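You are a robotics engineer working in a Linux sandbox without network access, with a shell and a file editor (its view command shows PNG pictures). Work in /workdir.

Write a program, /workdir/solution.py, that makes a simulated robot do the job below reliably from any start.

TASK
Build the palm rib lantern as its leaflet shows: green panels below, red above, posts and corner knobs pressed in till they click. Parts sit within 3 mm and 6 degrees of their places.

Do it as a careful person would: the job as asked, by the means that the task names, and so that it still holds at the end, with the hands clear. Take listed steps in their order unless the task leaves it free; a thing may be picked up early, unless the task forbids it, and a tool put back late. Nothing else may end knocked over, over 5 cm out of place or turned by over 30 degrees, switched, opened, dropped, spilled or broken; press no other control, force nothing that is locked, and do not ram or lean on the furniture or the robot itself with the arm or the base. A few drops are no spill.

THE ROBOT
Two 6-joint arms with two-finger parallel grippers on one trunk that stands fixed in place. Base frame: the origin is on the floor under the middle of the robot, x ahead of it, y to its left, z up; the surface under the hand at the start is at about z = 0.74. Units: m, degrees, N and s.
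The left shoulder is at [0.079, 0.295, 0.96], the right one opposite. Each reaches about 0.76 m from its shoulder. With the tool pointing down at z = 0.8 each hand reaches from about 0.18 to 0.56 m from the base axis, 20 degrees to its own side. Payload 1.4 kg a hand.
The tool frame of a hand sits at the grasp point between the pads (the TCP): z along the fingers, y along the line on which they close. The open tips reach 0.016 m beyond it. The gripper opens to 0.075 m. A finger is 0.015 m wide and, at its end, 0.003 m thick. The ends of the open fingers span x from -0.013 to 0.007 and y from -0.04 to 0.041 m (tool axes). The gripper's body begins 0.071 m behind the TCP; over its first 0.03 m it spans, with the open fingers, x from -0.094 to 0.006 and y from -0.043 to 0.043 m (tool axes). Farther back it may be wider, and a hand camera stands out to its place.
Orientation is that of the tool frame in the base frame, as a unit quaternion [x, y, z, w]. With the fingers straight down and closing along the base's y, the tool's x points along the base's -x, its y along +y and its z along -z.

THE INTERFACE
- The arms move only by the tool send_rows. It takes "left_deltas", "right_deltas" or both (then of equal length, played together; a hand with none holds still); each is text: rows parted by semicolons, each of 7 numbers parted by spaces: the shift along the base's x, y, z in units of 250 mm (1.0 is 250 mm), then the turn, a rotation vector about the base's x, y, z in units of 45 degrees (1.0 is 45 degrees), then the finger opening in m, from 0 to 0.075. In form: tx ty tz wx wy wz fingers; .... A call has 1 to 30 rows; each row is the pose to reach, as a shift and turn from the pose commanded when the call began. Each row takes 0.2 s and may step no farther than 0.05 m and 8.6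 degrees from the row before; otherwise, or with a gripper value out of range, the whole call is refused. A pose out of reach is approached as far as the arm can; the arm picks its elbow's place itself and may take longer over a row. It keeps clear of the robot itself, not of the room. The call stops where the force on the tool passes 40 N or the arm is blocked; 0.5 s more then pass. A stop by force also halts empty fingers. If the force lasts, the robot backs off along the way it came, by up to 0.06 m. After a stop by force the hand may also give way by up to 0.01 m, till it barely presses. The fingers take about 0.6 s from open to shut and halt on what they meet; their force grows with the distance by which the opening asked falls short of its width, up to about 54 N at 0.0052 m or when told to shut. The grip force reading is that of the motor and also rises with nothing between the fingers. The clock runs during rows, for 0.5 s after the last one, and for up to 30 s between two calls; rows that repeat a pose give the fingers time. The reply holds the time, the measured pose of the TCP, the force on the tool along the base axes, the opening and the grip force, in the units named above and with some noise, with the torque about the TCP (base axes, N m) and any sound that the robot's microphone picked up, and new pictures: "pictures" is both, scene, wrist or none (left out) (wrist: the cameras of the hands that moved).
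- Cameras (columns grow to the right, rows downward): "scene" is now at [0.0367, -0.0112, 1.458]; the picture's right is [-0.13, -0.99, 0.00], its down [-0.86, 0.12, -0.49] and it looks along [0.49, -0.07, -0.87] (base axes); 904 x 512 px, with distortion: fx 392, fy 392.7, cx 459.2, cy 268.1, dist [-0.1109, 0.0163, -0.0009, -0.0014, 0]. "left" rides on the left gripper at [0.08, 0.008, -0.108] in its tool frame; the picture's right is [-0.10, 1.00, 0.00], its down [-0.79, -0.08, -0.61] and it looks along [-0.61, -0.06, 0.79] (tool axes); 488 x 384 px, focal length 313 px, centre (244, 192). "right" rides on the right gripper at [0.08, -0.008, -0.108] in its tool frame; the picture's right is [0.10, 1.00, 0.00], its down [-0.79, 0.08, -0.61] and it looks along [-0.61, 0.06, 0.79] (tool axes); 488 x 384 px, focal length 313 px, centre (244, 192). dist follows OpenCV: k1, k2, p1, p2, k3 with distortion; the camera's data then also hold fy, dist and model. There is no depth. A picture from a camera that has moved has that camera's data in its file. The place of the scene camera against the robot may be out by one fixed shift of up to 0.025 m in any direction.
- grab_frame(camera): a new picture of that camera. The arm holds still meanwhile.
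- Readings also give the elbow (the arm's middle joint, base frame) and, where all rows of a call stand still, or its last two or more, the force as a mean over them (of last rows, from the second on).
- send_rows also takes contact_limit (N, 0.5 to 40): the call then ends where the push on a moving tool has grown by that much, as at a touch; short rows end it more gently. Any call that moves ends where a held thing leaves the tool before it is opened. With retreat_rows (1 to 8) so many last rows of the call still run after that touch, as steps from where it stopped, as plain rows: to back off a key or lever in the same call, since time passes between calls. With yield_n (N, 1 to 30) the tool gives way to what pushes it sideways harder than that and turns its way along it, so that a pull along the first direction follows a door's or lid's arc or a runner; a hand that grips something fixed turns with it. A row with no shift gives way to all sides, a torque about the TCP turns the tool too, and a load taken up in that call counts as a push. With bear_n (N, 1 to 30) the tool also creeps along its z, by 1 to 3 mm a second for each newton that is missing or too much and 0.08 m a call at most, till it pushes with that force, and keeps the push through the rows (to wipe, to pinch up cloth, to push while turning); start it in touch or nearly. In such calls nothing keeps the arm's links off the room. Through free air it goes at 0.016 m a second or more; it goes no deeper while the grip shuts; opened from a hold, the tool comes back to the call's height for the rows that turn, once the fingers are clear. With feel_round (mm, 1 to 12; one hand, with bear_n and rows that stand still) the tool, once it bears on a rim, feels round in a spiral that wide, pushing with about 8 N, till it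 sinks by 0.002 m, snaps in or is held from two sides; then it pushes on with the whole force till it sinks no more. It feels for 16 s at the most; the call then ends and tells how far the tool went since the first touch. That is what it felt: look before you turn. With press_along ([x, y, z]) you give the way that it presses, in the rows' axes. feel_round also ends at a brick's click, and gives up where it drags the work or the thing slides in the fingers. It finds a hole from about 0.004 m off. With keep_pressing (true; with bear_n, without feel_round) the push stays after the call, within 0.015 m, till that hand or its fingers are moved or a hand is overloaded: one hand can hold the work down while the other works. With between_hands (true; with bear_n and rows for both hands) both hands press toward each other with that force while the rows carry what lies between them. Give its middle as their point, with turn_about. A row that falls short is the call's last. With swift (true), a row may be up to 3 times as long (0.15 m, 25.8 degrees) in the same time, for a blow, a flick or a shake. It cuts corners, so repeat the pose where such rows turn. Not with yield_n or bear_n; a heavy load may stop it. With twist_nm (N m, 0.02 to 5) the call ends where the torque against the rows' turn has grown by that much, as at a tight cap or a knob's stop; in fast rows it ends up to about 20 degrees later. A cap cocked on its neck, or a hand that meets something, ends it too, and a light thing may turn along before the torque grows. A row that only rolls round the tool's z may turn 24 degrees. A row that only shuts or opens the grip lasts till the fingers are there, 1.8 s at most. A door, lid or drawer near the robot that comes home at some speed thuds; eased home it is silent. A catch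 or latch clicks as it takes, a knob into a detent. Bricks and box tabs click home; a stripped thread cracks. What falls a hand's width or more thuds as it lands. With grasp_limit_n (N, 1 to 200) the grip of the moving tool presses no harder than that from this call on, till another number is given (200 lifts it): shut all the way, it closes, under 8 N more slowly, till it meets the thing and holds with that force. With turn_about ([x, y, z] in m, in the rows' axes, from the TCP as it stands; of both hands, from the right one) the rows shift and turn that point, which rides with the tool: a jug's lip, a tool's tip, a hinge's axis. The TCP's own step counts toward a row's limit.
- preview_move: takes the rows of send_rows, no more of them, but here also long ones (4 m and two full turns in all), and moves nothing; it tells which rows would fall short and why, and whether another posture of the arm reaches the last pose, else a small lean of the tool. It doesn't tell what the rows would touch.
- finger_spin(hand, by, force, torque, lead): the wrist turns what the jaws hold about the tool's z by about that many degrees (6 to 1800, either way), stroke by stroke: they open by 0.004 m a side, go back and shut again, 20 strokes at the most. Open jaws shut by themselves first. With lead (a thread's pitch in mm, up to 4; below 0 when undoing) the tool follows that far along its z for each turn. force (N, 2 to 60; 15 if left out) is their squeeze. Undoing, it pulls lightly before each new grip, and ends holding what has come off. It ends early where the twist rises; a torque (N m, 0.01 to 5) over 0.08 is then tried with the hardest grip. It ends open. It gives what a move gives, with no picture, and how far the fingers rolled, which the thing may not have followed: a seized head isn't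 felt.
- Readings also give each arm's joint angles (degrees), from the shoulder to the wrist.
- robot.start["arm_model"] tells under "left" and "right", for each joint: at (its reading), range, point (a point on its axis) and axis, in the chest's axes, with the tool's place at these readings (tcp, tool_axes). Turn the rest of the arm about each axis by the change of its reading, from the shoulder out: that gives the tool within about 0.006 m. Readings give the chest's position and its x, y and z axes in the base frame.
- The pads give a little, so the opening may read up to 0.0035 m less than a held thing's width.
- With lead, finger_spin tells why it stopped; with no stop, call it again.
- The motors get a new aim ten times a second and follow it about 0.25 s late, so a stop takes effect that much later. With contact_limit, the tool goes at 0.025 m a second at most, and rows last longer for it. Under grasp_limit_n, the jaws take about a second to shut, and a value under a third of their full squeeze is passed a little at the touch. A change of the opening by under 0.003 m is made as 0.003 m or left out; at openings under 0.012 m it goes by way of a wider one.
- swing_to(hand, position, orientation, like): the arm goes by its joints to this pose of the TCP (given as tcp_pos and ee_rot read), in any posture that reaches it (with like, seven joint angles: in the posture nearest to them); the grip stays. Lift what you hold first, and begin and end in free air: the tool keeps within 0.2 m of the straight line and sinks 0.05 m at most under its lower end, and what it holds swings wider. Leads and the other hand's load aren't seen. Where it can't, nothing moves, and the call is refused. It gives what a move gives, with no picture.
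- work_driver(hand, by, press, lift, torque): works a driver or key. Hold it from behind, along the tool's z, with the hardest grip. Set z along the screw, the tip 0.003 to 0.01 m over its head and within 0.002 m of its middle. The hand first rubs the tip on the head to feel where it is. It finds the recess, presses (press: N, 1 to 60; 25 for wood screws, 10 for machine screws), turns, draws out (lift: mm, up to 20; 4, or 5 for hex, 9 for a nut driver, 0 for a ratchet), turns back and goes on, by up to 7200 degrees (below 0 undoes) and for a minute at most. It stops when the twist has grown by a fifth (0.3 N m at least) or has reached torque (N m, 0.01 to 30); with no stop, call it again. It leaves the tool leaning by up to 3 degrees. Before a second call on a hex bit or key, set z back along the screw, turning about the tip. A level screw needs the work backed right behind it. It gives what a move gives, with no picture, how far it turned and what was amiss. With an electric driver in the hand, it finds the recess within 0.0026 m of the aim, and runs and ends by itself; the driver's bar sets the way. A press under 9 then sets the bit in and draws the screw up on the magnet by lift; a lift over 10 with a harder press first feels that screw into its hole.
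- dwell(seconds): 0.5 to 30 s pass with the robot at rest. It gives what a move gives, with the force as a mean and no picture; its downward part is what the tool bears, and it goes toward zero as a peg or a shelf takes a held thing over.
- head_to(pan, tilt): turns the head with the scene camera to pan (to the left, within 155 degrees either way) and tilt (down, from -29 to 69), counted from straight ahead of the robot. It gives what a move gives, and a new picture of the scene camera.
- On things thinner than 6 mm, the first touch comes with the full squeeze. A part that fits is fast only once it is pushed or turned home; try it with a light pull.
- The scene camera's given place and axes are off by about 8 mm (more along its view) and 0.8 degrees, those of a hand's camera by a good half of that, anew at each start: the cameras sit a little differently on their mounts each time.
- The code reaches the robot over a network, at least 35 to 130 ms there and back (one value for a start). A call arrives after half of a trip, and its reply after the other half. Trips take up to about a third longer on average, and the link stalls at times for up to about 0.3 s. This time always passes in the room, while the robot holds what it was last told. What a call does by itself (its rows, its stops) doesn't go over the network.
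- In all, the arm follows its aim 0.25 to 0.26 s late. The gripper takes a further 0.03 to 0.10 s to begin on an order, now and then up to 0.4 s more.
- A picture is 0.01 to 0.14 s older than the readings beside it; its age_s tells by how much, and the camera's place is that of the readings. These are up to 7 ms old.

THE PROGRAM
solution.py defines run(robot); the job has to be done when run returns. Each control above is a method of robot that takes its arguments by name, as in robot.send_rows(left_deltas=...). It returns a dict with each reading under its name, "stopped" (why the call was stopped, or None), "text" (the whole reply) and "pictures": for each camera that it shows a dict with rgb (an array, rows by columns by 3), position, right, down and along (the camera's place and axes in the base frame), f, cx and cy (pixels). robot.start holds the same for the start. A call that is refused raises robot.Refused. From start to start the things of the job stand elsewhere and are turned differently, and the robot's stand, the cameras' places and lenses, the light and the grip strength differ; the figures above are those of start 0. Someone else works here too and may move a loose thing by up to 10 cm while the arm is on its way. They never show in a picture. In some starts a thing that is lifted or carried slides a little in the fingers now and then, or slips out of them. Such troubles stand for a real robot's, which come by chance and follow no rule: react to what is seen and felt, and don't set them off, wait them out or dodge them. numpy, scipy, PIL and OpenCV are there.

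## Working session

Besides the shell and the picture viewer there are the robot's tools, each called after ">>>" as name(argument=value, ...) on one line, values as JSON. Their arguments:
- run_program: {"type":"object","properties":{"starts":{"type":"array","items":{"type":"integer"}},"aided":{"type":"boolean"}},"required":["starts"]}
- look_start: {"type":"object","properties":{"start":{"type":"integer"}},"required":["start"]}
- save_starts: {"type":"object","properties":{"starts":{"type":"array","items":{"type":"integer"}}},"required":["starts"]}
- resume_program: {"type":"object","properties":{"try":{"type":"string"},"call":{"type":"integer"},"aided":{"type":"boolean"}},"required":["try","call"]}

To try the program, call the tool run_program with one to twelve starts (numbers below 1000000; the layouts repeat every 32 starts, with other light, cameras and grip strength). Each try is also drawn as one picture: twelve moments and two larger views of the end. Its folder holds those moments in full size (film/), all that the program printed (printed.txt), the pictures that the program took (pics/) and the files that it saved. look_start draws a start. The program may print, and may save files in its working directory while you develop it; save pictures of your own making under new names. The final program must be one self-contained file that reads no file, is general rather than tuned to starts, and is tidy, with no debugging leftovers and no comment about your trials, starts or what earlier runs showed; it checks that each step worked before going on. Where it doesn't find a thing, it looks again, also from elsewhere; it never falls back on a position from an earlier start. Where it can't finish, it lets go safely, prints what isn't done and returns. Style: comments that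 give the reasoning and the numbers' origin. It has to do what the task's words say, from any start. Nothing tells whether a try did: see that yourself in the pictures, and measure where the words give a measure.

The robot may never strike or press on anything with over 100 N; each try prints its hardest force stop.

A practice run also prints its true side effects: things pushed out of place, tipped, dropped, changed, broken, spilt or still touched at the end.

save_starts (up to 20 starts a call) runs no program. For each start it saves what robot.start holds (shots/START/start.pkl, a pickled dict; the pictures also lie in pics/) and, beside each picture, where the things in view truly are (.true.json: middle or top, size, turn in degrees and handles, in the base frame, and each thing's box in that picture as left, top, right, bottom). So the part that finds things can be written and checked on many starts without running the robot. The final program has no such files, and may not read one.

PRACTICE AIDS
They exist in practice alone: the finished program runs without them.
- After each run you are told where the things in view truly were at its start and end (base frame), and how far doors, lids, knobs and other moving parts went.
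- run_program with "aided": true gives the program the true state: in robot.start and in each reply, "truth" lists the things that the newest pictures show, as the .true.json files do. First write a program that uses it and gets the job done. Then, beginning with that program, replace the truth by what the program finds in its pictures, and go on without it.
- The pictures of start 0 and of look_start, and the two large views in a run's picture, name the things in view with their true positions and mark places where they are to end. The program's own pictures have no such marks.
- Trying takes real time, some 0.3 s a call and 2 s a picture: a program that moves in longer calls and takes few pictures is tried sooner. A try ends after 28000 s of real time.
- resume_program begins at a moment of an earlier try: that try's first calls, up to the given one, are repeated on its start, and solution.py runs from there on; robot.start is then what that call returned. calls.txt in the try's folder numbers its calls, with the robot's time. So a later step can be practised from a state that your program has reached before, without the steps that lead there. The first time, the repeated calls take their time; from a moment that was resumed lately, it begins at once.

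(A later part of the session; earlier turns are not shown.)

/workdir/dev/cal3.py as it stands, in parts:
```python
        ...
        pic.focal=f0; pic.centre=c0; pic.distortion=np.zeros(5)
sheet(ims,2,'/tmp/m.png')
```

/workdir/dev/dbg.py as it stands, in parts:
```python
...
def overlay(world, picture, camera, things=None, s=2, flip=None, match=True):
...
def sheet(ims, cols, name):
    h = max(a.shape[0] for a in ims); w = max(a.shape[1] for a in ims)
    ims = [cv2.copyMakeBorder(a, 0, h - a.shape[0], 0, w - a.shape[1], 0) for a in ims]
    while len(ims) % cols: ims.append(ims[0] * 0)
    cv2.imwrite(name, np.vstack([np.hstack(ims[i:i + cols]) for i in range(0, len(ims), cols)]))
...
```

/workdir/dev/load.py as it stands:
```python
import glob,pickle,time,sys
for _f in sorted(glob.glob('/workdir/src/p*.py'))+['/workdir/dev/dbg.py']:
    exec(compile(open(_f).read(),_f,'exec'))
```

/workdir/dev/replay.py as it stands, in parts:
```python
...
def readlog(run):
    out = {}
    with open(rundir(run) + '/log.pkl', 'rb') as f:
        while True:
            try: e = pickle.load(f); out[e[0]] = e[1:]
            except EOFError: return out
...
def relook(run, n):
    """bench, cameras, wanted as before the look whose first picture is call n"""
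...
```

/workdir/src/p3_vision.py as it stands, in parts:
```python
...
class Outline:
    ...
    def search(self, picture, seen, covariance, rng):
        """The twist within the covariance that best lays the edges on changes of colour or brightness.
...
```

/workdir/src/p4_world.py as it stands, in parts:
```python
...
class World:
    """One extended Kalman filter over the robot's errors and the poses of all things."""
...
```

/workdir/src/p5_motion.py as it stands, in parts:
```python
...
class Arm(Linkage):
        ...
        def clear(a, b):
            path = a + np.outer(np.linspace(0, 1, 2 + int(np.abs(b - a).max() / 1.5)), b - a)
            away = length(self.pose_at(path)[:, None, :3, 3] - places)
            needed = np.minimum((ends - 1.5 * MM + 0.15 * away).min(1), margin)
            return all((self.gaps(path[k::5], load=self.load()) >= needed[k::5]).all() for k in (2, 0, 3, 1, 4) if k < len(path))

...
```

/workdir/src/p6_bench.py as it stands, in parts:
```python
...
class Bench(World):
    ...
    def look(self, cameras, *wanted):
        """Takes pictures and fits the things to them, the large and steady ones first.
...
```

```bash
cd /workdir; export OMP_NUM_THREADS=1 OPENBLAS_NUM_THREADS=1; cat > /tmp/t1.py <<'E'
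exec(open('/workdir/dev/replay.py').read())
log=readlog('029_start15')
for n in range(853,859):
    name,kw,o=log[n]
    print(n,name,o.get('t'),o.get('right_tcp_pos'),o.get('right_opening'),o.get('heard'),o['stopped'],len(kw.get('right_deltas','').split(';')))
print([r.split()[:3] for r in log[857][1]['right_deltas'].split(';')[:8]]);print(log[857][2]['text'][:1500])
E
python3 /tmp/t1.py; grep -h 'look.*|.*|' runs/029_start*/dev.txt | python3 -c "
import sys,re
for l in sys.stdin:
    m=re.search(r'\| ([a-z ]+) (\[[^\]]*\]) \[([^\]]*)\]',l)
    if m and m[1]!='base':
        v=list(map(float,m[3].split()))
        if max(map(abs,v[:3]))>2.5 or max(map(abs,v[3:]))>1.6: print(l.strip()[:150])
"
```

```text
853 grab_frame None None None None None 1
854 send_rows 2497.1 [0.3462, -0.1829, 0.7946] 0.0447 None None 29
855 send_rows 2498.5 [0.346, -0.1825, 0.7946] 0.0204 None None 2
856 send_rows 2500.4 [0.3435, -0.1839, 0.8113] 0.0204 None None 6
857 send_rows 2502.4 [0.3452, -0.1834, 0.918] 0.0 None stopped in row 6 (right hand): the held thing left the tool; the commanded pose is now the measured one 30
858 send_rows 2504.2 [0.3455, -0.184, 0.9341] 0.0 None None 6
[['0.007132', '0.002822', '0.037999'], ['0.017299', '0.006782', '0.119270'], ['0.020817', '0.007975', '0.225542'], ['0.013494', '0.004752', '0.335057'], ['-0.000325', '-0.001058', '0.423487'], ['-0.009571', '-0.004906', '0.466363'], ['-0.009571', '-0.004906', '0.466363'], ['-0.017476', '-0.006398', '0.499160']]
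t: 2502.4
left_tcp_pos: [0.1669, 0.4921, 1.0375]
left_ee_rot: [-0.495, 0.863, 0.048, 0.088]
left_wrist_force: [-0.9, -0.5, -0.5]
left_torque: [0.03, 0.0, 0.0]
left_opening: 0.075
left_finger_force: 0.1
left_joint angles: [-61.0, -10.8, 0.0, 100.2, 79.1, 89.5, -1.3]
left_elbow: [0.046, 0.2741, 1.219]
right_tcp_pos: [0.3452, -0.1834, 0.918]
right_ee_rot: [-0.042, 0.988, 0.013, 0.15]
right_wrist_force: [0.5, -0.3, -1.1]
right_torque: [0.05, -0.04, 0.02]
right_opening: 0.0
right_finger_force: 39.7
right_joint angles: [22.2, 3.2, 0.0, 115.0, 45.0, 94.3, 16.6]
right_elbow: [0.092, -0.2871, 1.2241]
right joints allow a turn about the tool's z of: [100.0, -140.0]
chest position: [-0.0001, 0.0001, 0.96]
chest axes: [[1.0, 0.0, 0.0], [0.0, 1.0, 0.0], [0.0, 0.0, 1.0]]
head pan, tilt: [0.0, 62.0]
stopped in row 6 (right hand): the held thing left the tool; the commanded pose is now the measured one
look #614 right left | top frame [0.96, 0.93] [ 0.3  0.  -4.9  0.4 -0.6  0.1] | base [None, None] None
look #711 right left | knob [1.0, 0.93] [-0.1  0.   0.2  0.6  1.8  0. ] | base [0.99, None] [ 0.2 -0.3 -0.  -0.1 -0.   0. ]
look #817 right left | knob [0.63, 1.0] [-0.3 -0.3  0.2 -2.3  2.   0. ] | base [0.94, 0.88] [ 0.7 -0.6 -0.1 -0.1 -0.1  0.1]
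look #820 right left | knob [0.72, 0.92] [-0.4 -0.4  0.1 -1.9  1.9  0. ] | base [1.0, None] [ 0.2 -0.   0.   0.  -0.1 -0. ]
look #492 left right | green panel [0.88, 0.63, 0.86, 0.82] [ 5.1 -0.2  2.8 -0.5 -0.1 -0.1] | base [None, 1.0] [ 1.  -0.1 -0.2 -0.  -0.2  0.1]
look #674 right left | top frame [0.94, 0.9] [ 0.1 -0.  -4.1  0.8  0.   0. ] | base [None, None] None
look #792 right left | knob [0.83, 1.0] [-0.3 -0.   0.8 -0.1  1.7  0. ] | base [0.87, None] [ 0.2 -0.   0.   0.   0.  -0.1]
look #795 right left | knob [0.94, 1.0] [-0.4 -0.1  0.1 -0.1  2.6 -0. ] | base [0.93, None] [-0.   0.   0.2  0.1  0.1 -0. ]
look #544 left right | red panel [0.72, 0.32, 0.79, 0.31] [ 7.6 -1.8  0.2 -1.4 -4.7 -0.6] | base [None, 0.99] [-0.3 -0.6 -0.1 -0.1  0.  -0.1]
look #555 left right | red panel [0.86, 0.39, 0.93, 0.73, 0.88, 0.36, 0.9, 0.75] [-10.    0.8   1.5   1.    5.9   1. ] | base [None, 0.97, None, 0.97]
look #687 right left | knob [0.93, 1.0] [-0.1 -0.1  0.2 -0.1  2.  -0. ] | base [1.0, None] [ 0.2 -0.2 -0.1 -0.  -0.1  0. ]
look #279 left right | post [0.81, 0.96] [ 1.6 -0.1 -0.9 -0.1 -0.7  2.1] | base [None, 0.98] [-0.6  0.2 -0.3  0.   0.  -0.1]
look #737 right left | knob [0.85, 0.82] [-0.7 -0.2  0.9 -0.6  1.7 -0.1] | base [0.98, 0.83] [ 0.4  0.4  0.3  0.1 -0.1 -0. ]
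look #798 right left | knob [0.94, 0.88] [-0.3 -0.   0.7  0.1  1.7 -0. ] | base [1.0, 0.96] [ 0.7 -0.2  0.   0.1 -0.1 -0. ]
```

```bash
cd /workdir; export OMP_NUM_THREADS=1 OPENBLAS_NUM_THREADS=1; cat > dev/ov.py <<'E'
# ov.py run n... : overlays after redoing the looks that begin at these calls
exec(open('/workdir/dev/replay.py').read())
_obs=World.observe; _sh={}
def _o(self,t,*a,**k):
    r=_obs(self,t,*a,**k); _sh.setdefault(t,[]).append(r if r is None else round(float(r),2)); return r
World.observe=_o
ims=[]; run=sys.argv[1]
for n in sys.argv[2:]:
    if '_' in n: run=n; continue
    b,cams,w=relook(run,int(n)); _sh.clear()
    try: r=b.look(cams,*w)
    except Exception as e: r=repr(e)
    print(n,r,[(t.kind.name,_sh.get(t)) for t in w])
    ims+=[overlay(b,p,c) for p,c in b.shots]
sheet(ims,2,'/tmp/m.png')
E
python3 dev/ov.py 029_start15 295 297 308 711 029_start14 132
```

```text
295 [True] [('green panel', [0.66, 0.69])]
297 [False] [('green panel', [0.51, 0.52, 0.5, 0.56])]
308 [True] [('green panel', [0.66, 0.62])]
711 [True, None] [('knob', [0.9, 1.0]), ('base', [None, None])]
132 [True, True] [('cup', [0.8, 0.54, 0.79, 0.49]), ('base', [1.0, 1.0])]
```

View /tmp/m.png

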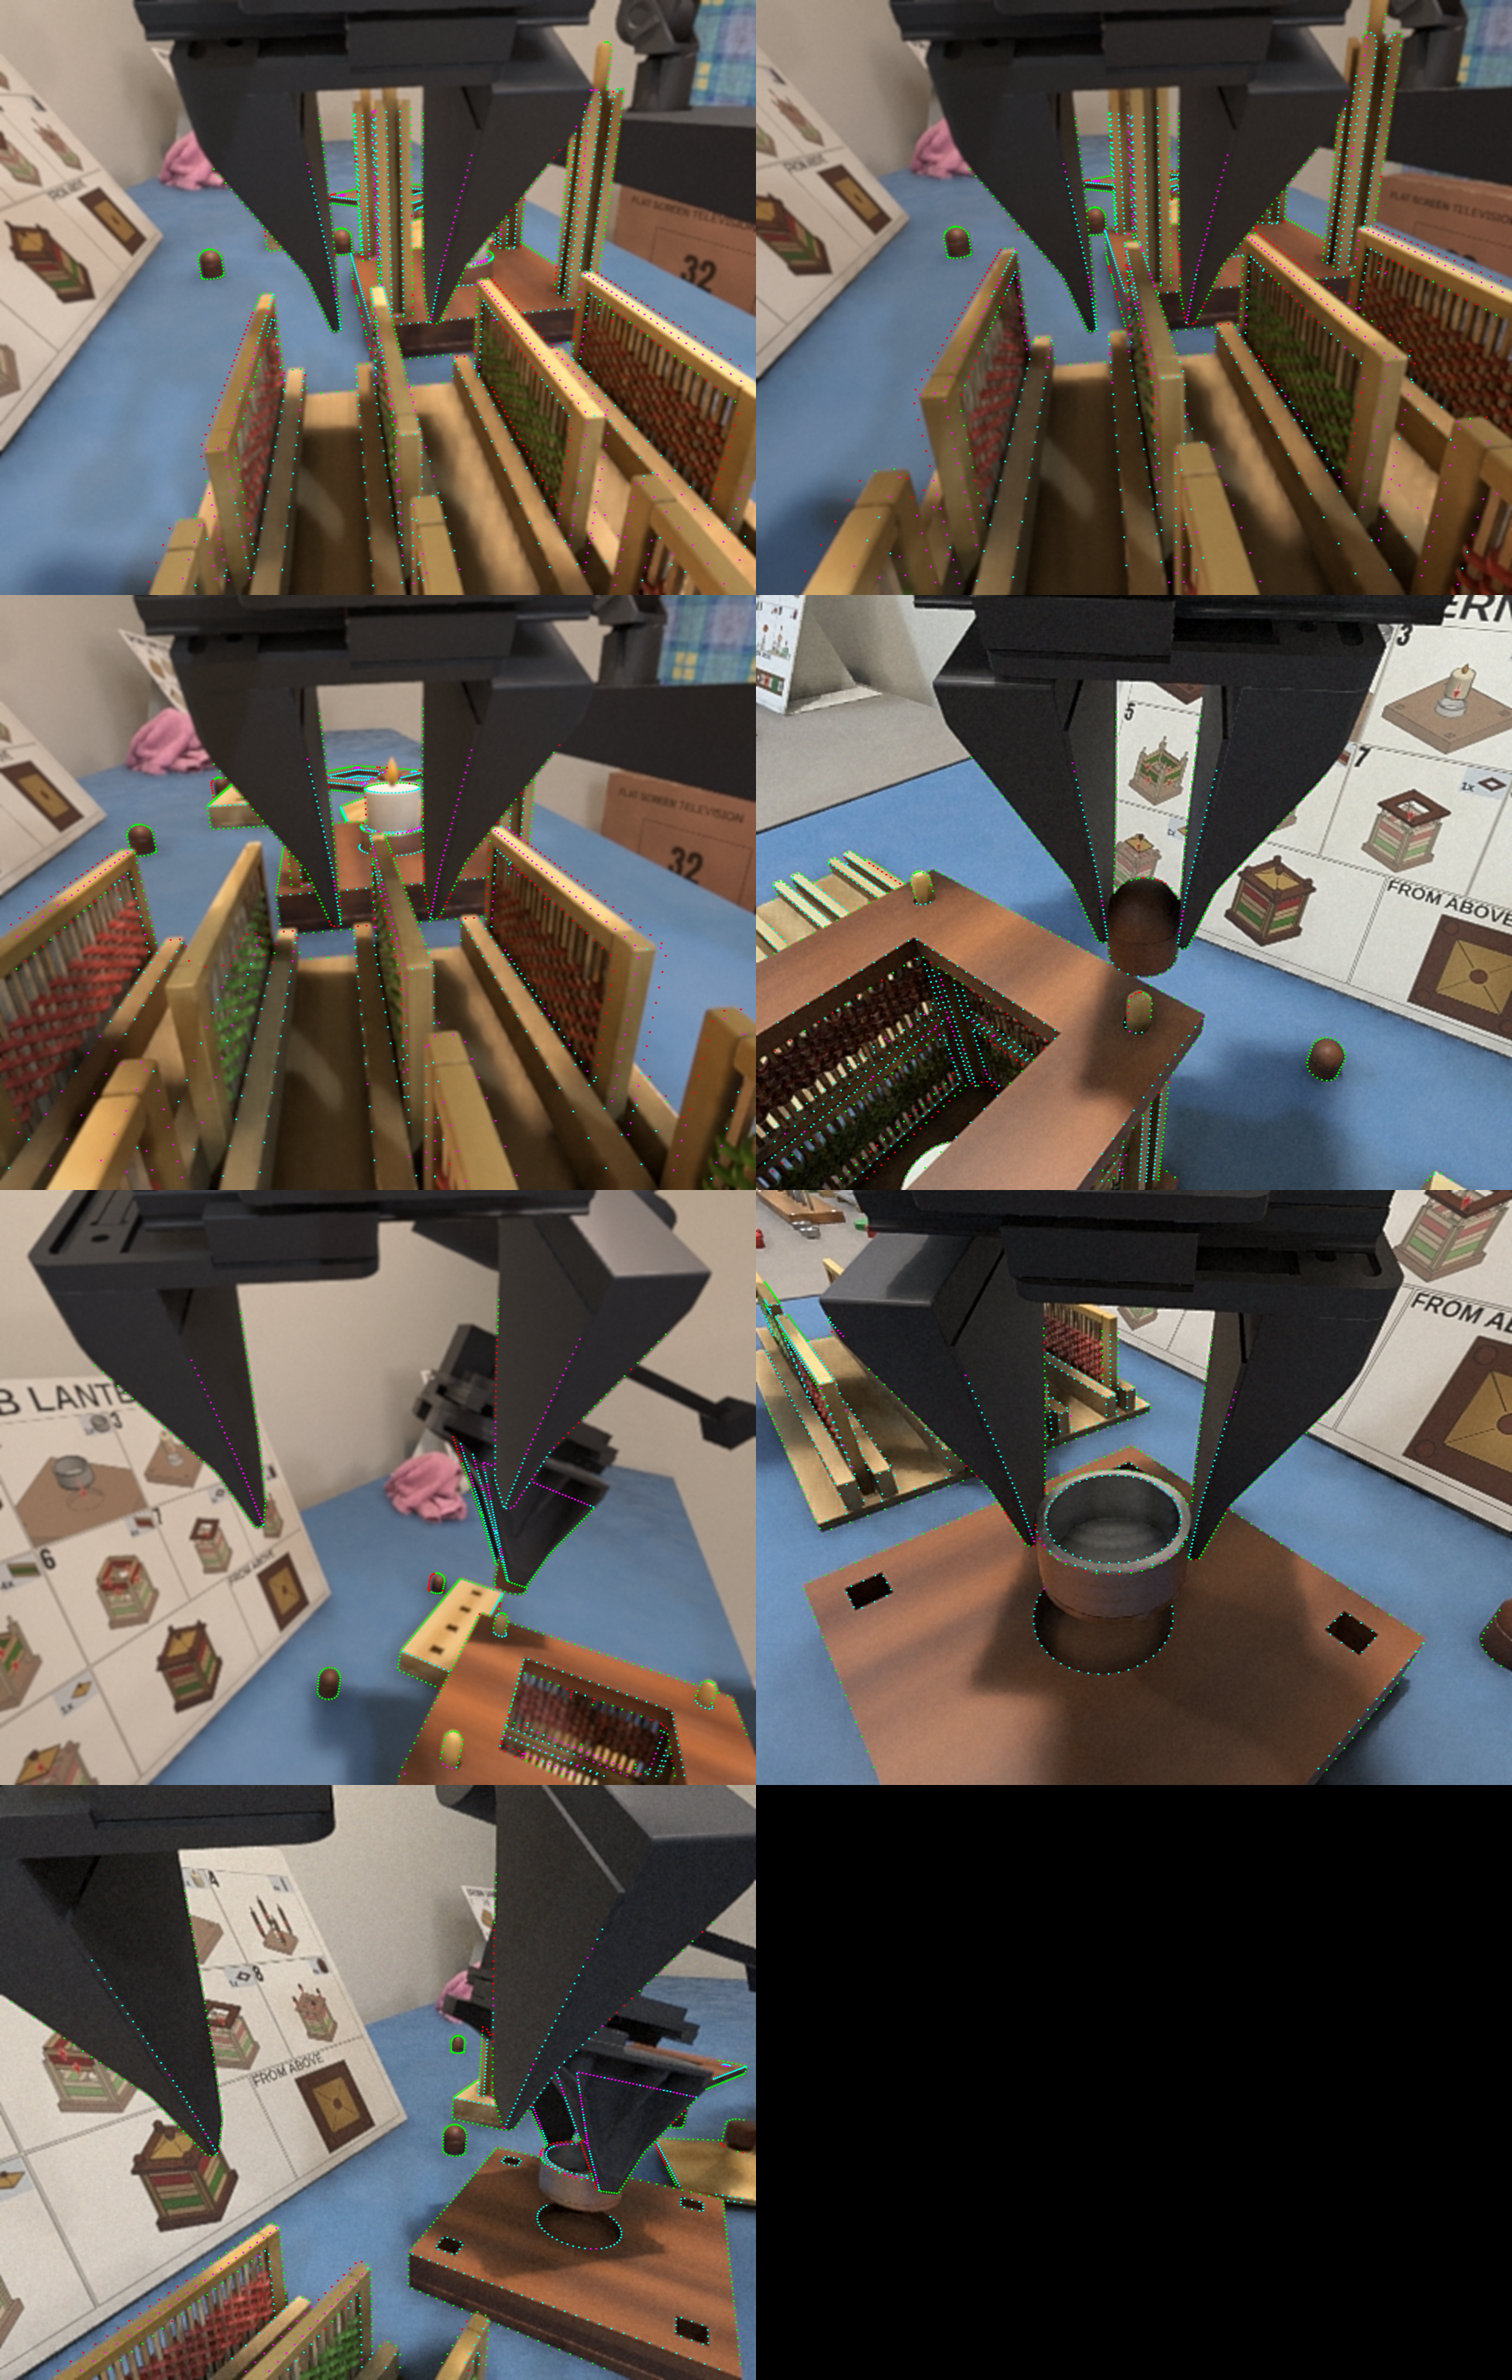

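```bash
cd /workdir; wc -l src/*.py; cat src/p1*.py src/p2*.py
```

```text
   181 src/p1_geometry.py
   259 src/p2_parts.py
   276 src/p3_vision.py
   261 src/p4_world.py
   229 src/p5_motion.py
   227 src/p6_bench.py
   169 src/p7_plans.py
   228 src/p8_skills.py
   227 src/p9_job.py
  2057 total
"""Builds the palm rib lantern with two arms.

The arms' readings are off by degrees, while the parts fit to about a millimetre.  So the program
keeps a model of the kit and of the robot's own errors in one Kalman filter, and corrects both by
fitting the model's edges to every picture.  Grips and paths are searched against that model.
Each part is looked at before it is taken, in the hand, over its seat and after it is let go.

Poses are 4x4 matrices in the base frame; lengths are in metres and angles in degrees.
"""
import functools
import itertools
from types import SimpleNamespace

import cv2
import numpy as np
from scipy.spatial import ConvexHull
from scipy.spatial.transform import Rotation

MM = 0.001
X, Y, Z = np.eye(3)
TABLE = 0.74


class Trouble(Exception):
    """A step did not work; the message says what was seen or felt."""


# ------------------------------------------------------------------------------------ geometry

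def shift(x=0.0, y=0.0, z=0.0):
    x, y, z = np.broadcast_arrays(x, y, z)
    pose = np.tile(np.eye(4), x.shape + (1, 1))
    pose[..., :3, 3] = np.stack([x, y, z], -1)
    return pose


def turn(axis, degrees):
    """Pose(s) turned about the coordinate axis 'x', 'y' or 'z'."""
    k = "xyz".index(axis)
    i, j = (k + 1) % 3, (k + 2) % 3
    angle = np.radians(degrees)
    pose = np.zeros(np.shape(angle) + (4, 4))
    pose[..., k, k] = pose[..., 3, 3] = 1
    pose[..., i, i] = pose[..., j, j] = np.cos(angle)
    pose[..., j, i] = np.sin(angle)
    pose[..., i, j] = -np.sin(angle)
    return pose


def inverse(pose):
    back = np.zeros_like(pose)
    back[..., :3, :3] = np.swapaxes(pose[..., :3, :3], -1, -2)
    back[..., :3, 3:] = -back[..., :3, :3] @ pose[..., :3, 3:]
    back[..., 3, 3] = 1
    return back


def carry(pose, points):
    """Points (n, 3) taken into the frame in which the pose(s) are given."""
    return points @ np.swapaxes(pose[..., :3, :3], -1, -2) + pose[..., None, :3, 3]


def nudge(twist):
    """Pose(s) from a shift (m) and a rotation vector (rad)."""
    twist = np.asarray(twist, float)
    pose = shift(*np.moveaxis(twist[..., :3], -1, 0))
    pose[..., :3, :3] = Rotation.from_rotvec(twist[..., 3:]).as_matrix()
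    return pose


def twist_of(pose):
    return np.concatenate([pose[..., :3, 3], Rotation.from_matrix(pose[..., :3, :3]).as_rotvec()], -1)


def adjoint(pose):
    """Takes a small twist from a pose's own axes into the axes in which the pose is given."""
    out = np.zeros((6, 6))
    out[:3, :3] = out[3:, 3:] = pose[:3, :3]
    out[:3, 3:] = np.cross(pose[:3, 3], pose[:3, :3].T).T
    return out


def spread(metres, degrees):
    """Six standard deviations of a pose; each half is one number or three."""
    return np.r_[np.ones(3) * metres, np.ones(3) * np.radians(degrees)]


def length(vectors):
    return np.sqrt(np.einsum("...i,...i", vectors, vectors))


def unit(vectors):
    return vectors / np.maximum(length(vectors), 1e-12)[..., None]


def yaw_of(pose):
    return np.degrees(np.arctan2(pose[..., 1, 0], pose[..., 0, 0]))


def tilt_of(pose):
    return np.degrees(np.arccos(np.clip(pose[..., 2, 2], -1, 1)))


def pointing(yaw, pitch):
    """The tool's axes with the fingers down, then swung forward by pitch towards the heading yaw.

    The camera trails behind the fingers, and a larger pitch both lowers it and adds reach.
    """
    return turn("z", yaw) @ turn("y", 180 - np.asarray(pitch, float))


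# ---------------------------------------------------------------------------------- kinematics
# Link lengths and joint ranges are those of robot.start["arm_model"]; the arms mirror each other.

SIDES = {"left": 1, "right": -1}
SHOULDER = np.array([0.06, 0.3, 0.96])
SHOULDER_OFFSET, UPPER_ARM, FOREARM, WRIST_LINK = 0.02, 0.264, np.array([-0.06, 0, 0.245]), 0.074
WRIST_TO_TCP = np.array([0.044, 0, 0.1662])
STRAIGHT_ELBOW = np.degrees(np.arctan2(-FOREARM[0], FOREARM[2]))
# The elbow's range is cut 10 degrees short of straight, where the arm loses control of its reach.
JOINT_RANGE = np.array([[-148, 173], [-88, 118], [STRAIGHT_ELBOW + 10, 175], [-88, 88], [2, 178], [-118, 118]])


def link_poses(sign, joints):
    """Poses of the six links, each at its joint, and of the tool; joints may be (..., 6)."""
    q = np.moveaxis(np.asarray(joints, float), -1, 0)
    steps = [shift(*SHOULDER * [1, sign, 1]) @ turn("z", -sign * q[0]),
             shift(x=SHOULDER_OFFSET) @ turn("y", q[1]),
             shift(z=UPPER_ARM) @ turn("y", q[2]),
             shift(*FOREARM) @ turn("y", q[3]),
             shift(z=WRIST_LINK) @ turn("x", -sign * (q[4] - 90)),
             turn("z", -sign * q[5]),
             shift(*WRIST_TO_TCP)]
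    return list(itertools.accumulate(steps, np.matmul))


def tool_pose(sign, joints):
    return link_poses(sign, joints)[-1]


def joint_twists(sign, joints):
    """(6, 6): column i is the tool's twist about the base origin for one radian of joint i."""
    links = link_poses(sign, joints)[:6]
    own_axes = [-sign * Z, Y, Y, Y, -sign * X, -sign * Z]
    axes = np.array([link[:3, :3] @ axis for link, axis in zip(links, own_axes)])
    return np.c_[np.cross([link[:3, 3] for link in links], axes), axes].T


def joints_for(sign, pose):
    """Elbow-up joint angles for the tool pose(s); NaN where the arm is too short."""
    wrist = pose[..., :3, 3] - pose[..., :3, :3] @ WRIST_TO_TCP - SHOULDER * [1, sign, 1]
    heading = np.degrees(np.arctan2(wrist[..., 1], wrist[..., 0]))
    in_plane = turn("z", -heading) @ pose
    pitch = np.degrees(np.arctan2(in_plane[..., 0, 2], in_plane[..., 2, 2])) % 360
    lean = np.degrees(np.arcsin(np.clip(in_plane[..., 1, 2], -1, 1)))
    roll = yaw_of(turn("x", lean) @ turn("y", -pitch) @ in_plane)
    out = length(wrist[..., :2]) - SHOULDER_OFFSET - WRIST_LINK * np.sin(np.radians(pitch))
    up = wrist[..., 2] - WRIST_LINK * np.cos(np.radians(pitch))
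    fore = length(FOREARM)
    cosine = (out ** 2 + up ** 2 - UPPER_ARM ** 2 - fore ** 2) / (2 * UPPER_ARM * fore)
    bend = np.arccos(np.where(np.abs(cosine) <= 1, cosine, np.nan))
    shoulder = np.degrees(np.arctan2(out, up) - np.arctan2(fore * np.sin(bend), UPPER_ARM + fore * np.cos(bend)))
    elbow = np.degrees(bend) + STRAIGHT_ELBOW
    return np.stack([-sign * heading, shoulder, elbow, pitch - shoulder - elbow, 90 + sign * lean, -sign * roll], -1)


def joint_room(joints):
    """Degrees left to the nearest end of a joint's range."""
    room = np.minimum(joints - JOINT_RANGE[:, 0], JOINT_RANGE[:, 1] - joints).min(-1)
    return np.nan_to_num(room, nan=-90.0)


def gravity_torques(sign, joints):
    """Rough load on each joint (N m).  Only its trend matters: the filter learns the sag per N m."""
    links = link_poses(sign, joints)
    at = [link[:3, 3] for link in links]
    centres = [at[0], (at[1] + at[2]) / 2, (at[2] + at[3]) / 2, (at[3] + at[4]) / 2, at[4],
               carry(links[6], np.array([[-0.04, 0, -0.09]]))[0]]
    weights = np.outer([0, 12, 10, 4.5, 4, 7], -Z)
    carried = np.cumsum(np.c_[weights, np.cross(centres, weights)][::-1], 0)[::-1]
    return (carried * joint_twists(sign, joints).T).sum(1)


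# -------------------------------------------------------------------------------------- shapes
# Sizes in this section are in millimetres, measured in close pictures of the kit and the hands.
# A part's origin is the middle of its underside, with z up.

BLUE, BROWN, PALE, GREEN, RED, LIGHT, DARK = range(7)
FAR = 0.06  # gaps wider than this are not measured
CORNERS = np.array([[1, 1], [-1, 1], [-1, -1], [1, -1]])


class Solid:
    """A convex piece of a thing.  Untraced pieces hide others but give no edges to fit."""

    def __init__(self, corners, colour, traced=True):
        corners = np.asarray(corners, float) * MM
        hull = ConvexHull(corners)
        self.planes, face = np.unique(hull.equations.round(7) + 0.0, axis=0, return_inverse=True)
        self.corners, self.colour, self.traced = corners, colour, traced
        self.centre = (corners.min(0) + corners.max(0)) / 2
        self.radius = length(corners - self.centre).max()
        normals = self.planes[face.ravel(), :3]
        self.edges = [(*corners[np.delete(hull.simplices[i], k)], normals[i], normals[j])
                      for i, around in enumerate(hull.neighbors) for k, j in enumerate(around)
                      if traced and i < j and normals[i] @ normals[j] < 0.9999]

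    def contains(self, points):
        return (points @ self.planes[:, :3].T + self.planes[:, 3]).max(1) < 0


def box(*ranges):
    return list(itertools.product(*ranges))


def ring(radius, z, x=0.0, y=0.0, sides=24):
    """A polygon with the area of the circle."""
    angle = (np.arange(sides) + 0.5) * 2 * np.pi / sides
    radius = radius * np.sqrt(2 * np.pi / sides / np.sin(2 * np.pi / sides))
    return np.c_[x + radius * np.cos(angle), y + radius * np.sin(angle), np.full(sides, z)]


def lathe(*profile, sides=24):
    return np.vstack([ring(radius, z, sides=sides) for radius, z in profile])


def squares(*profile):
    return np.vstack([ring(1, z, sides=4) * [0, 0, 1] + np.c_[CORNERS * half, np.zeros(4)] for half, z in profile])


def block(xs, ys, zs, rounding=0.0):
    """A box to keep clear of, with its upright edges rounded: centre, half sizes and radius."""
    ends = np.array([xs, ys, zs], float)
    return np.r_[ends.mean(1), np.ptp(ends, axis=1) / 2, rounding] * MM


def pillar(radius, zs):
    return block((-radius, radius), (-radius, radius), zs, radius)


def beyond(a, b):
    """The signed distance to a corner, from the signed distances to its two sides."""
    return np.where(np.minimum(a, b) > 0, np.sqrt(a * a + b * b), np.maximum(a, b))


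def skin(blocks, spacing):
    """Points spread over the surfaces of the blocks."""
    points = []
    for row in blocks:
        centre, half, rounding = row[:3], row[3:6], row[6]
        grid = np.array(box(*[np.linspace(-h, h, 2 + int(2 * h / spacing)) for h in half]))
        grid = grid[np.isclose(np.abs(grid), half).any(1)]
        core = np.clip(grid[:, :2], rounding - half[:2], half[:2] - rounding)
        rim = grid[:, :2] - core
        grid[:, :2] = core + unit(rim) * np.minimum(length(rim), rounding)[:, None]
        points.append(grid + centre)
    return np.vstack(points)


class Kind:
    """What a sort of thing looks like (solids, and rims of holes) and what room it takes (blocks).

    turns is the number of turns about z that leave it looking the same; 0 for a round thing.
    """

    def __init__(self, name, solids, blocks=(), rims=(), turns=1, spacing=4.0):
        self.name, self.solids, self.turns, self.colour = name, solids, turns, solids[0].colour
        self.blocks = np.array(blocks).reshape(-1, 7)
        self.radius = max(length(solid.centre) + solid.radius for solid in solids)
        edges = [(*edge, solid) for solid in solids for edge in solid.edges]
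        edges += [(a * MM, b * MM, Z, Z, None) for rim in rims for a, b in zip(rim, np.roll(rim, 1, 0))]
        rows = [np.zeros((0, 14))]
        for a, b, one, other, solid in edges:
            count = int(np.ceil(length(b - a) / (spacing * MM)))
            points = a + np.outer((np.arange(count) + 0.5) / count, b - a)
            # Where another piece carries one of the two faces on, the edge is only a seam.
            for piece in solids:
                for beside in (one - 0.2 * other, other - 0.2 * one):
                    if solid and piece is not solid:
                        points = points[~piece.contains(points + 0.3 * MM * (beside - 0.8 * (one + other) * (one @ other)))]
            crease = solid is None or one @ other < 0.6
            fields = np.r_[(b - a) / count, one, other, (solid or self).colour, crease]
            rows.append(np.c_[points, np.tile(fields, (len(points), 1))])
        rows = np.vstack(rows)
        self.points, self.steps, self.one_face, self.other_face = np.split(rows[:, :12], 4, 1)
        self.colours, self.creases = rows[:, 12].astype(int), rows[:, 13] > 0

    def cloud(self):
        return skin(self.blocks, 9 * MM)

    def bounds(self):
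        """The corners of a box round all the blocks."""
        centres, halves = self.blocks[:, :3], self.blocks[:, 3:6]
        return np.array(box(*zip((centres - halves).min(0), (centres + halves).max(0))))

    def gaps(self, pose, points):
        """Distance from each point to the blocks at this pose; negative inside, infinite far away."""
        gaps, near = np.full(len(points), np.inf), np.arange(len(points))
        for column, corners in zip(points.T, carry(pose, self.bounds).T):
            near = near[np.abs(column[near] - corners.mean()) < np.ptp(corners) / 2 + FAR]
            if not len(near):
                return gaps
        local = carry(inverse(pose), points[near]).T
        least = gaps[near]
        for row in self.blocks:
            x, y, z = np.abs(local - row[:3, None]) - (row[3:6] - [row[6], row[6], 0])[:, None]
            least = np.minimum(least, beyond(beyond(x, y) - row[6], z))
        gaps[near] = least
        return gaps


CLOTH = 0.7  # what stands on the table is seen from this height on
POST_AT, BASE_TOP, RECESS_FLOOR, RECESS_RADIUS = 58, 24, 16, 23.4
TENON, POST_SHOULDER, POST_LENGTH = 15, 137, 160
PANEL_HALF, PANEL_HEIGHT = 53, 60
FRAME_TOP, FRAME_OPENING = 10, 39.7

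BASE = Kind("base", [Solid(squares((75, CLOTH), (75, BASE_TOP)), BROWN)], [block((-75, 75), (-75, 75), (0, BASE_TOP))],
            [ring(RECESS_RADIUS, BASE_TOP)] + [squares((6.05, BASE_TOP)) + [*at, 0] for at in CORNERS * POST_AT],
            turns=4, spacing=5)

FRAME_BARS = [((-75, 75), (FRAME_OPENING, 75)), ((-75, 75), (-75, -FRAME_OPENING)),
              ((FRAME_OPENING, 75), (-FRAME_OPENING, FRAME_OPENING)),
              ((-75, -FRAME_OPENING), (-FRAME_OPENING, FRAME_OPENING))]
FRAME = Kind("top frame", [Solid(box(*bar, (0, FRAME_TOP)), BROWN) for bar in FRAME_BARS],
             [block(*bar, (0, FRAME_TOP)) for bar in FRAME_BARS],
             [ring(4.15, FRAME_TOP, *at, sides=12) for at in CORNERS * POST_AT], turns=4, spacing=5)

# A post is a core with a rib on each corner.  The grooves between the ribs flare at the top.
RIB = np.array(box((3.5, 9), (3.5, 9), (TENON, POST_SHOULDER - 5)) + box((5.7, 9), (5.7, 9), (POST_SHOULDER,)))
POST = Kind("post", [Solid(RIB * [*signs, 1], PALE) for signs in CORNERS]
            + [Solid(squares((4, TENON), (4, POST_SHOULDER)), PALE, traced=False),
               Solid(squares((4.5, 0), (5.8, 2), (5.8, TENON)), PALE),
               Solid(lathe((3.8, POST_SHOULDER), (3.8, POST_LENGTH - 2.5), (1.8, POST_LENGTH), sides=12), PALE)],
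            [block((-9, 9), (-9, 9), (TENON, POST_SHOULDER)), block((-6, 6), (-6, 6), (0, TENON)),
             pillar(3.8, (POST_SHOULDER, POST_LENGTH))], turns=4)


def panel_kind(name, colour):
    """Two stiles and two rails round a band of coloured weave; the length is along x."""
    bars = [((45, PANEL_HALF), (0, PANEL_HEIGHT)), ((-PANEL_HALF, -45), (0, PANEL_HEIGHT)),
            ((-45, 45), (0, 7)), ((-45, 45), (PANEL_HEIGHT - 7, PANEL_HEIGHT))]
    solids = [Solid(box(xs, (-3, 3), zs), PALE) for xs, zs in bars]
    solids.append(Solid(box((-45, 45), (-1.5, 1.5), (17, 43)), colour, traced=False))
    return Kind(name, solids, [block((-PANEL_HALF, PANEL_HALF), (-3, 3), (0, PANEL_HEIGHT))], turns=2)


PANELS = {GREEN: panel_kind("green panel", GREEN), RED: panel_kind("red panel", RED)}

CUP_FLOOR = 4
CUP = Kind("cup", [Solid(lathe((22.3, 20.6), (22.3, 21.6)), LIGHT), Solid(lathe((22, 0), (22, 20.6)), BLUE, traced=False)],
           [pillar(22.5, (0, 22))], [ring(19.3, 21.6)], turns=0)
CANDLE = Kind("candle", [Solid(lathe((18, 0), (18, 42.2)), LIGHT),
                         Solid(lathe((2, 42.2), (3.5, 52), (0.5, 62), sides=6), PALE, traced=False)],
              [pillar(18, (0, 43)), pillar(4, (43, 62))], turns=0)
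KNOB = Kind("knob", [Solid(lathe((10, 0), (10.3, 16.8), (8.4, 21), (4.4, 24), (1, 25), sides=20), BROWN)],
            [pillar(10.5, (0, 25))], turns=0)
ROOF_PLUG = 8
ROOF = Kind("roof", [Solid(squares((45, ROOF_PLUG), (45, 11.6), (6, 32.6)), PALE),
                     Solid(lathe((10.5, 31), (10.5, 48), (8.5, 50), sides=20), BROWN),
                     Solid(squares((38, 0), (38, ROOF_PLUG)), PALE, traced=False)],
            [block((-45, 45), (-45, 45), (0, 14)), block((-32, 32), (-32, 32), (14, 22)),
             block((-18, 18), (-18, 18), (22, 30)), pillar(10.5, (30, 50))], turns=4)

# The racks, and where the posts and the panels stand in them.
POST_RACK = Kind("post rack", [Solid(box((-30, 30), (-100, 100), (CLOTH, 24)), PALE)],
                 [block((-30, 30), (-100, 100), (0, 24))], turns=2, spacing=5)
POST_SLOTS = [shift(0, y * MM, 9 * MM) for y in (75, 25, -25, -75)]
PANEL_ROWS = (-75, -25, 25, 75)
RACK_PIECES = [((-100, 100), (-125, 125), (CLOTH, 6))] + [((x + a, x + b), (-125, 125), (6, 21))
                                                      for x in PANEL_ROWS for a, b in ((-12.2, -4.2), (4.2, 12.2))]
PANEL_RACK = Kind("panel rack", [Solid(box(*piece), PALE) for piece in RACK_PIECES],
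                  [block((-100, 100), (-125, 125), (0, 22))], turns=2, spacing=8)
PANEL_SLOTS = [shift(x * MM, y * MM, 6 * MM) @ turn("z", 90) for x in PANEL_ROWS for y in (-64, 64)]


def obstacle(name, blocks):
    """Something that is only to be kept clear of."""
    return Kind(name, [Solid(box((0, 1), (0, 1), (-9, -8)), LIGHT, traced=False)], blocks)


# The robot's own deck, as the hands' cameras show it, and the room that the whole lantern will take.
DECK = obstacle("deck", [block((-300, 152), (-450, 450), (800, 892))])
LANTERN = obstacle("lantern", [block((-75, 75), (-75, 75), (0, 181))])


def filled(holder, contents):
    """A rack or the base with its contents (kinds and poses) as one thing, to be found by that outline."""
    pieces = [Solid(carry(pose, solid.corners) / MM, solid.colour, solid.traced)
              for kind, pose in contents for solid in kind.solids]
    return Kind(holder.name, holder.solids + pieces, holder.blocks, turns=holder.turns, spacing=8) if pieces else holder


# A finger is a blade, here the one on the +y side with the hand shut.  Each section gives z, the x
# of the far edge, and the y of the inner and the outer face; the edge next to the camera is straight.
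FINGER_EDGE = 6.0
FINGER_SECTIONS = [(13.8, -6.3, 0, 2.8), (-12.8, -29.2, 0.75, 7.5), (-49.4, -62.4, 3.4, 22.8), (-61, -75, 4, 23.5)]
# Only the fingers' last 16 mm close flat on a thing; this is the middle of that patch.
GRIP_POINT = np.array([-1, 0, 8]) * MM


def finger_kind(side):
    cuts = [np.array(box((far, FINGER_EDGE), (inner, outer), (z,))) * [1, side, 1]
            for z, far, inner, outer in FINGER_SECTIONS]
    carriage = np.array(box((-94, 6), (-38, 24), (-70, -60))) * [1, side, 1]
    return Kind("finger", [Solid(np.vstack(cuts[:2]), DARK), Solid(np.vstack(cuts[1:3]), DARK),
                           Solid(np.vstack(cuts[2:]), DARK, traced=False), Solid(carriage, DARK, traced=False)],
                spacing=2)


FINGERS = {side: finger_kind(side) for side in (1, -1)}


@functools.lru_cache(64)
def hand_balls(sign, opening):
    """Balls (x, y, z, radius) in the tool frame that fill out the hand with its camera."""
    depths, far, inner, outer = np.array(FINGER_SECTIONS)[::-1].T
    finger = [(x, np.interp(z, depths, face), z)
              for z in np.r_[16, 12:-61:-6] for face in (inner, outer)  # the tips touch 16 mm out, as is stated
              for x in np.linspace(np.interp(z, depths, far) - 1, 7, 3 + int(-np.interp(z, depths, far) / 9))]
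    finger += box(np.linspace(-94, 6, 11), np.linspace(-38, 24, 7), [-60]) + box([-94, -85, -75], [4, 14, 24], [-52])
    finger = np.array(finger) * MM + Y * opening / 2
    points = np.vstack([finger, finger * [1, -1, 1], skin([block((-94, 6), (-52, 52), (-100, -70))], 0.02)])
    stalk = [(x, 8 * sign * (x + 20) / 100, -125 + 0.17 * (x + 20), 7) for x in range(-20, 70, 10)]
    balls = [(80, 8 * sign, -108, 21), (-44, 0, -115, 33), (-44, 0, -145, 33), (-85, 0, -105, 20)] + stalk
    return np.vstack([np.c_[points, np.zeros(len(points))], np.array(balls) * MM])


def link_balls(sign, joints):
    """Balls (..., n, 4) along the forearm, round the wrist and its motor, and roughly over the hand."""
    links = link_poses(sign, joints)
    local = [(2, np.outer(np.linspace(0, 1, 7), FOREARM), 0.048),
             (3, np.array([[0, 0, 0.04], [0, 0, WRIST_LINK], [-0.055, 0, WRIST_LINK]]), 0.042),
             (6, np.array([[-0.044, 0, -0.13], [-0.044, 0.03, -0.07], [-0.044, -0.03, -0.07], [-0.01, 0, -0.02],
                           [0.06, 0, -0.11]]), 0.05)]
    centres = np.concatenate([carry(links[index], points) for index, points, _ in local], -2)
    radii = np.concatenate([np.full(len(points), radius) for _, points, radius in local])
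    return np.concatenate([centres, np.broadcast_to(radii[:, None], centres.shape[:-1] + (1,))], -1)
```

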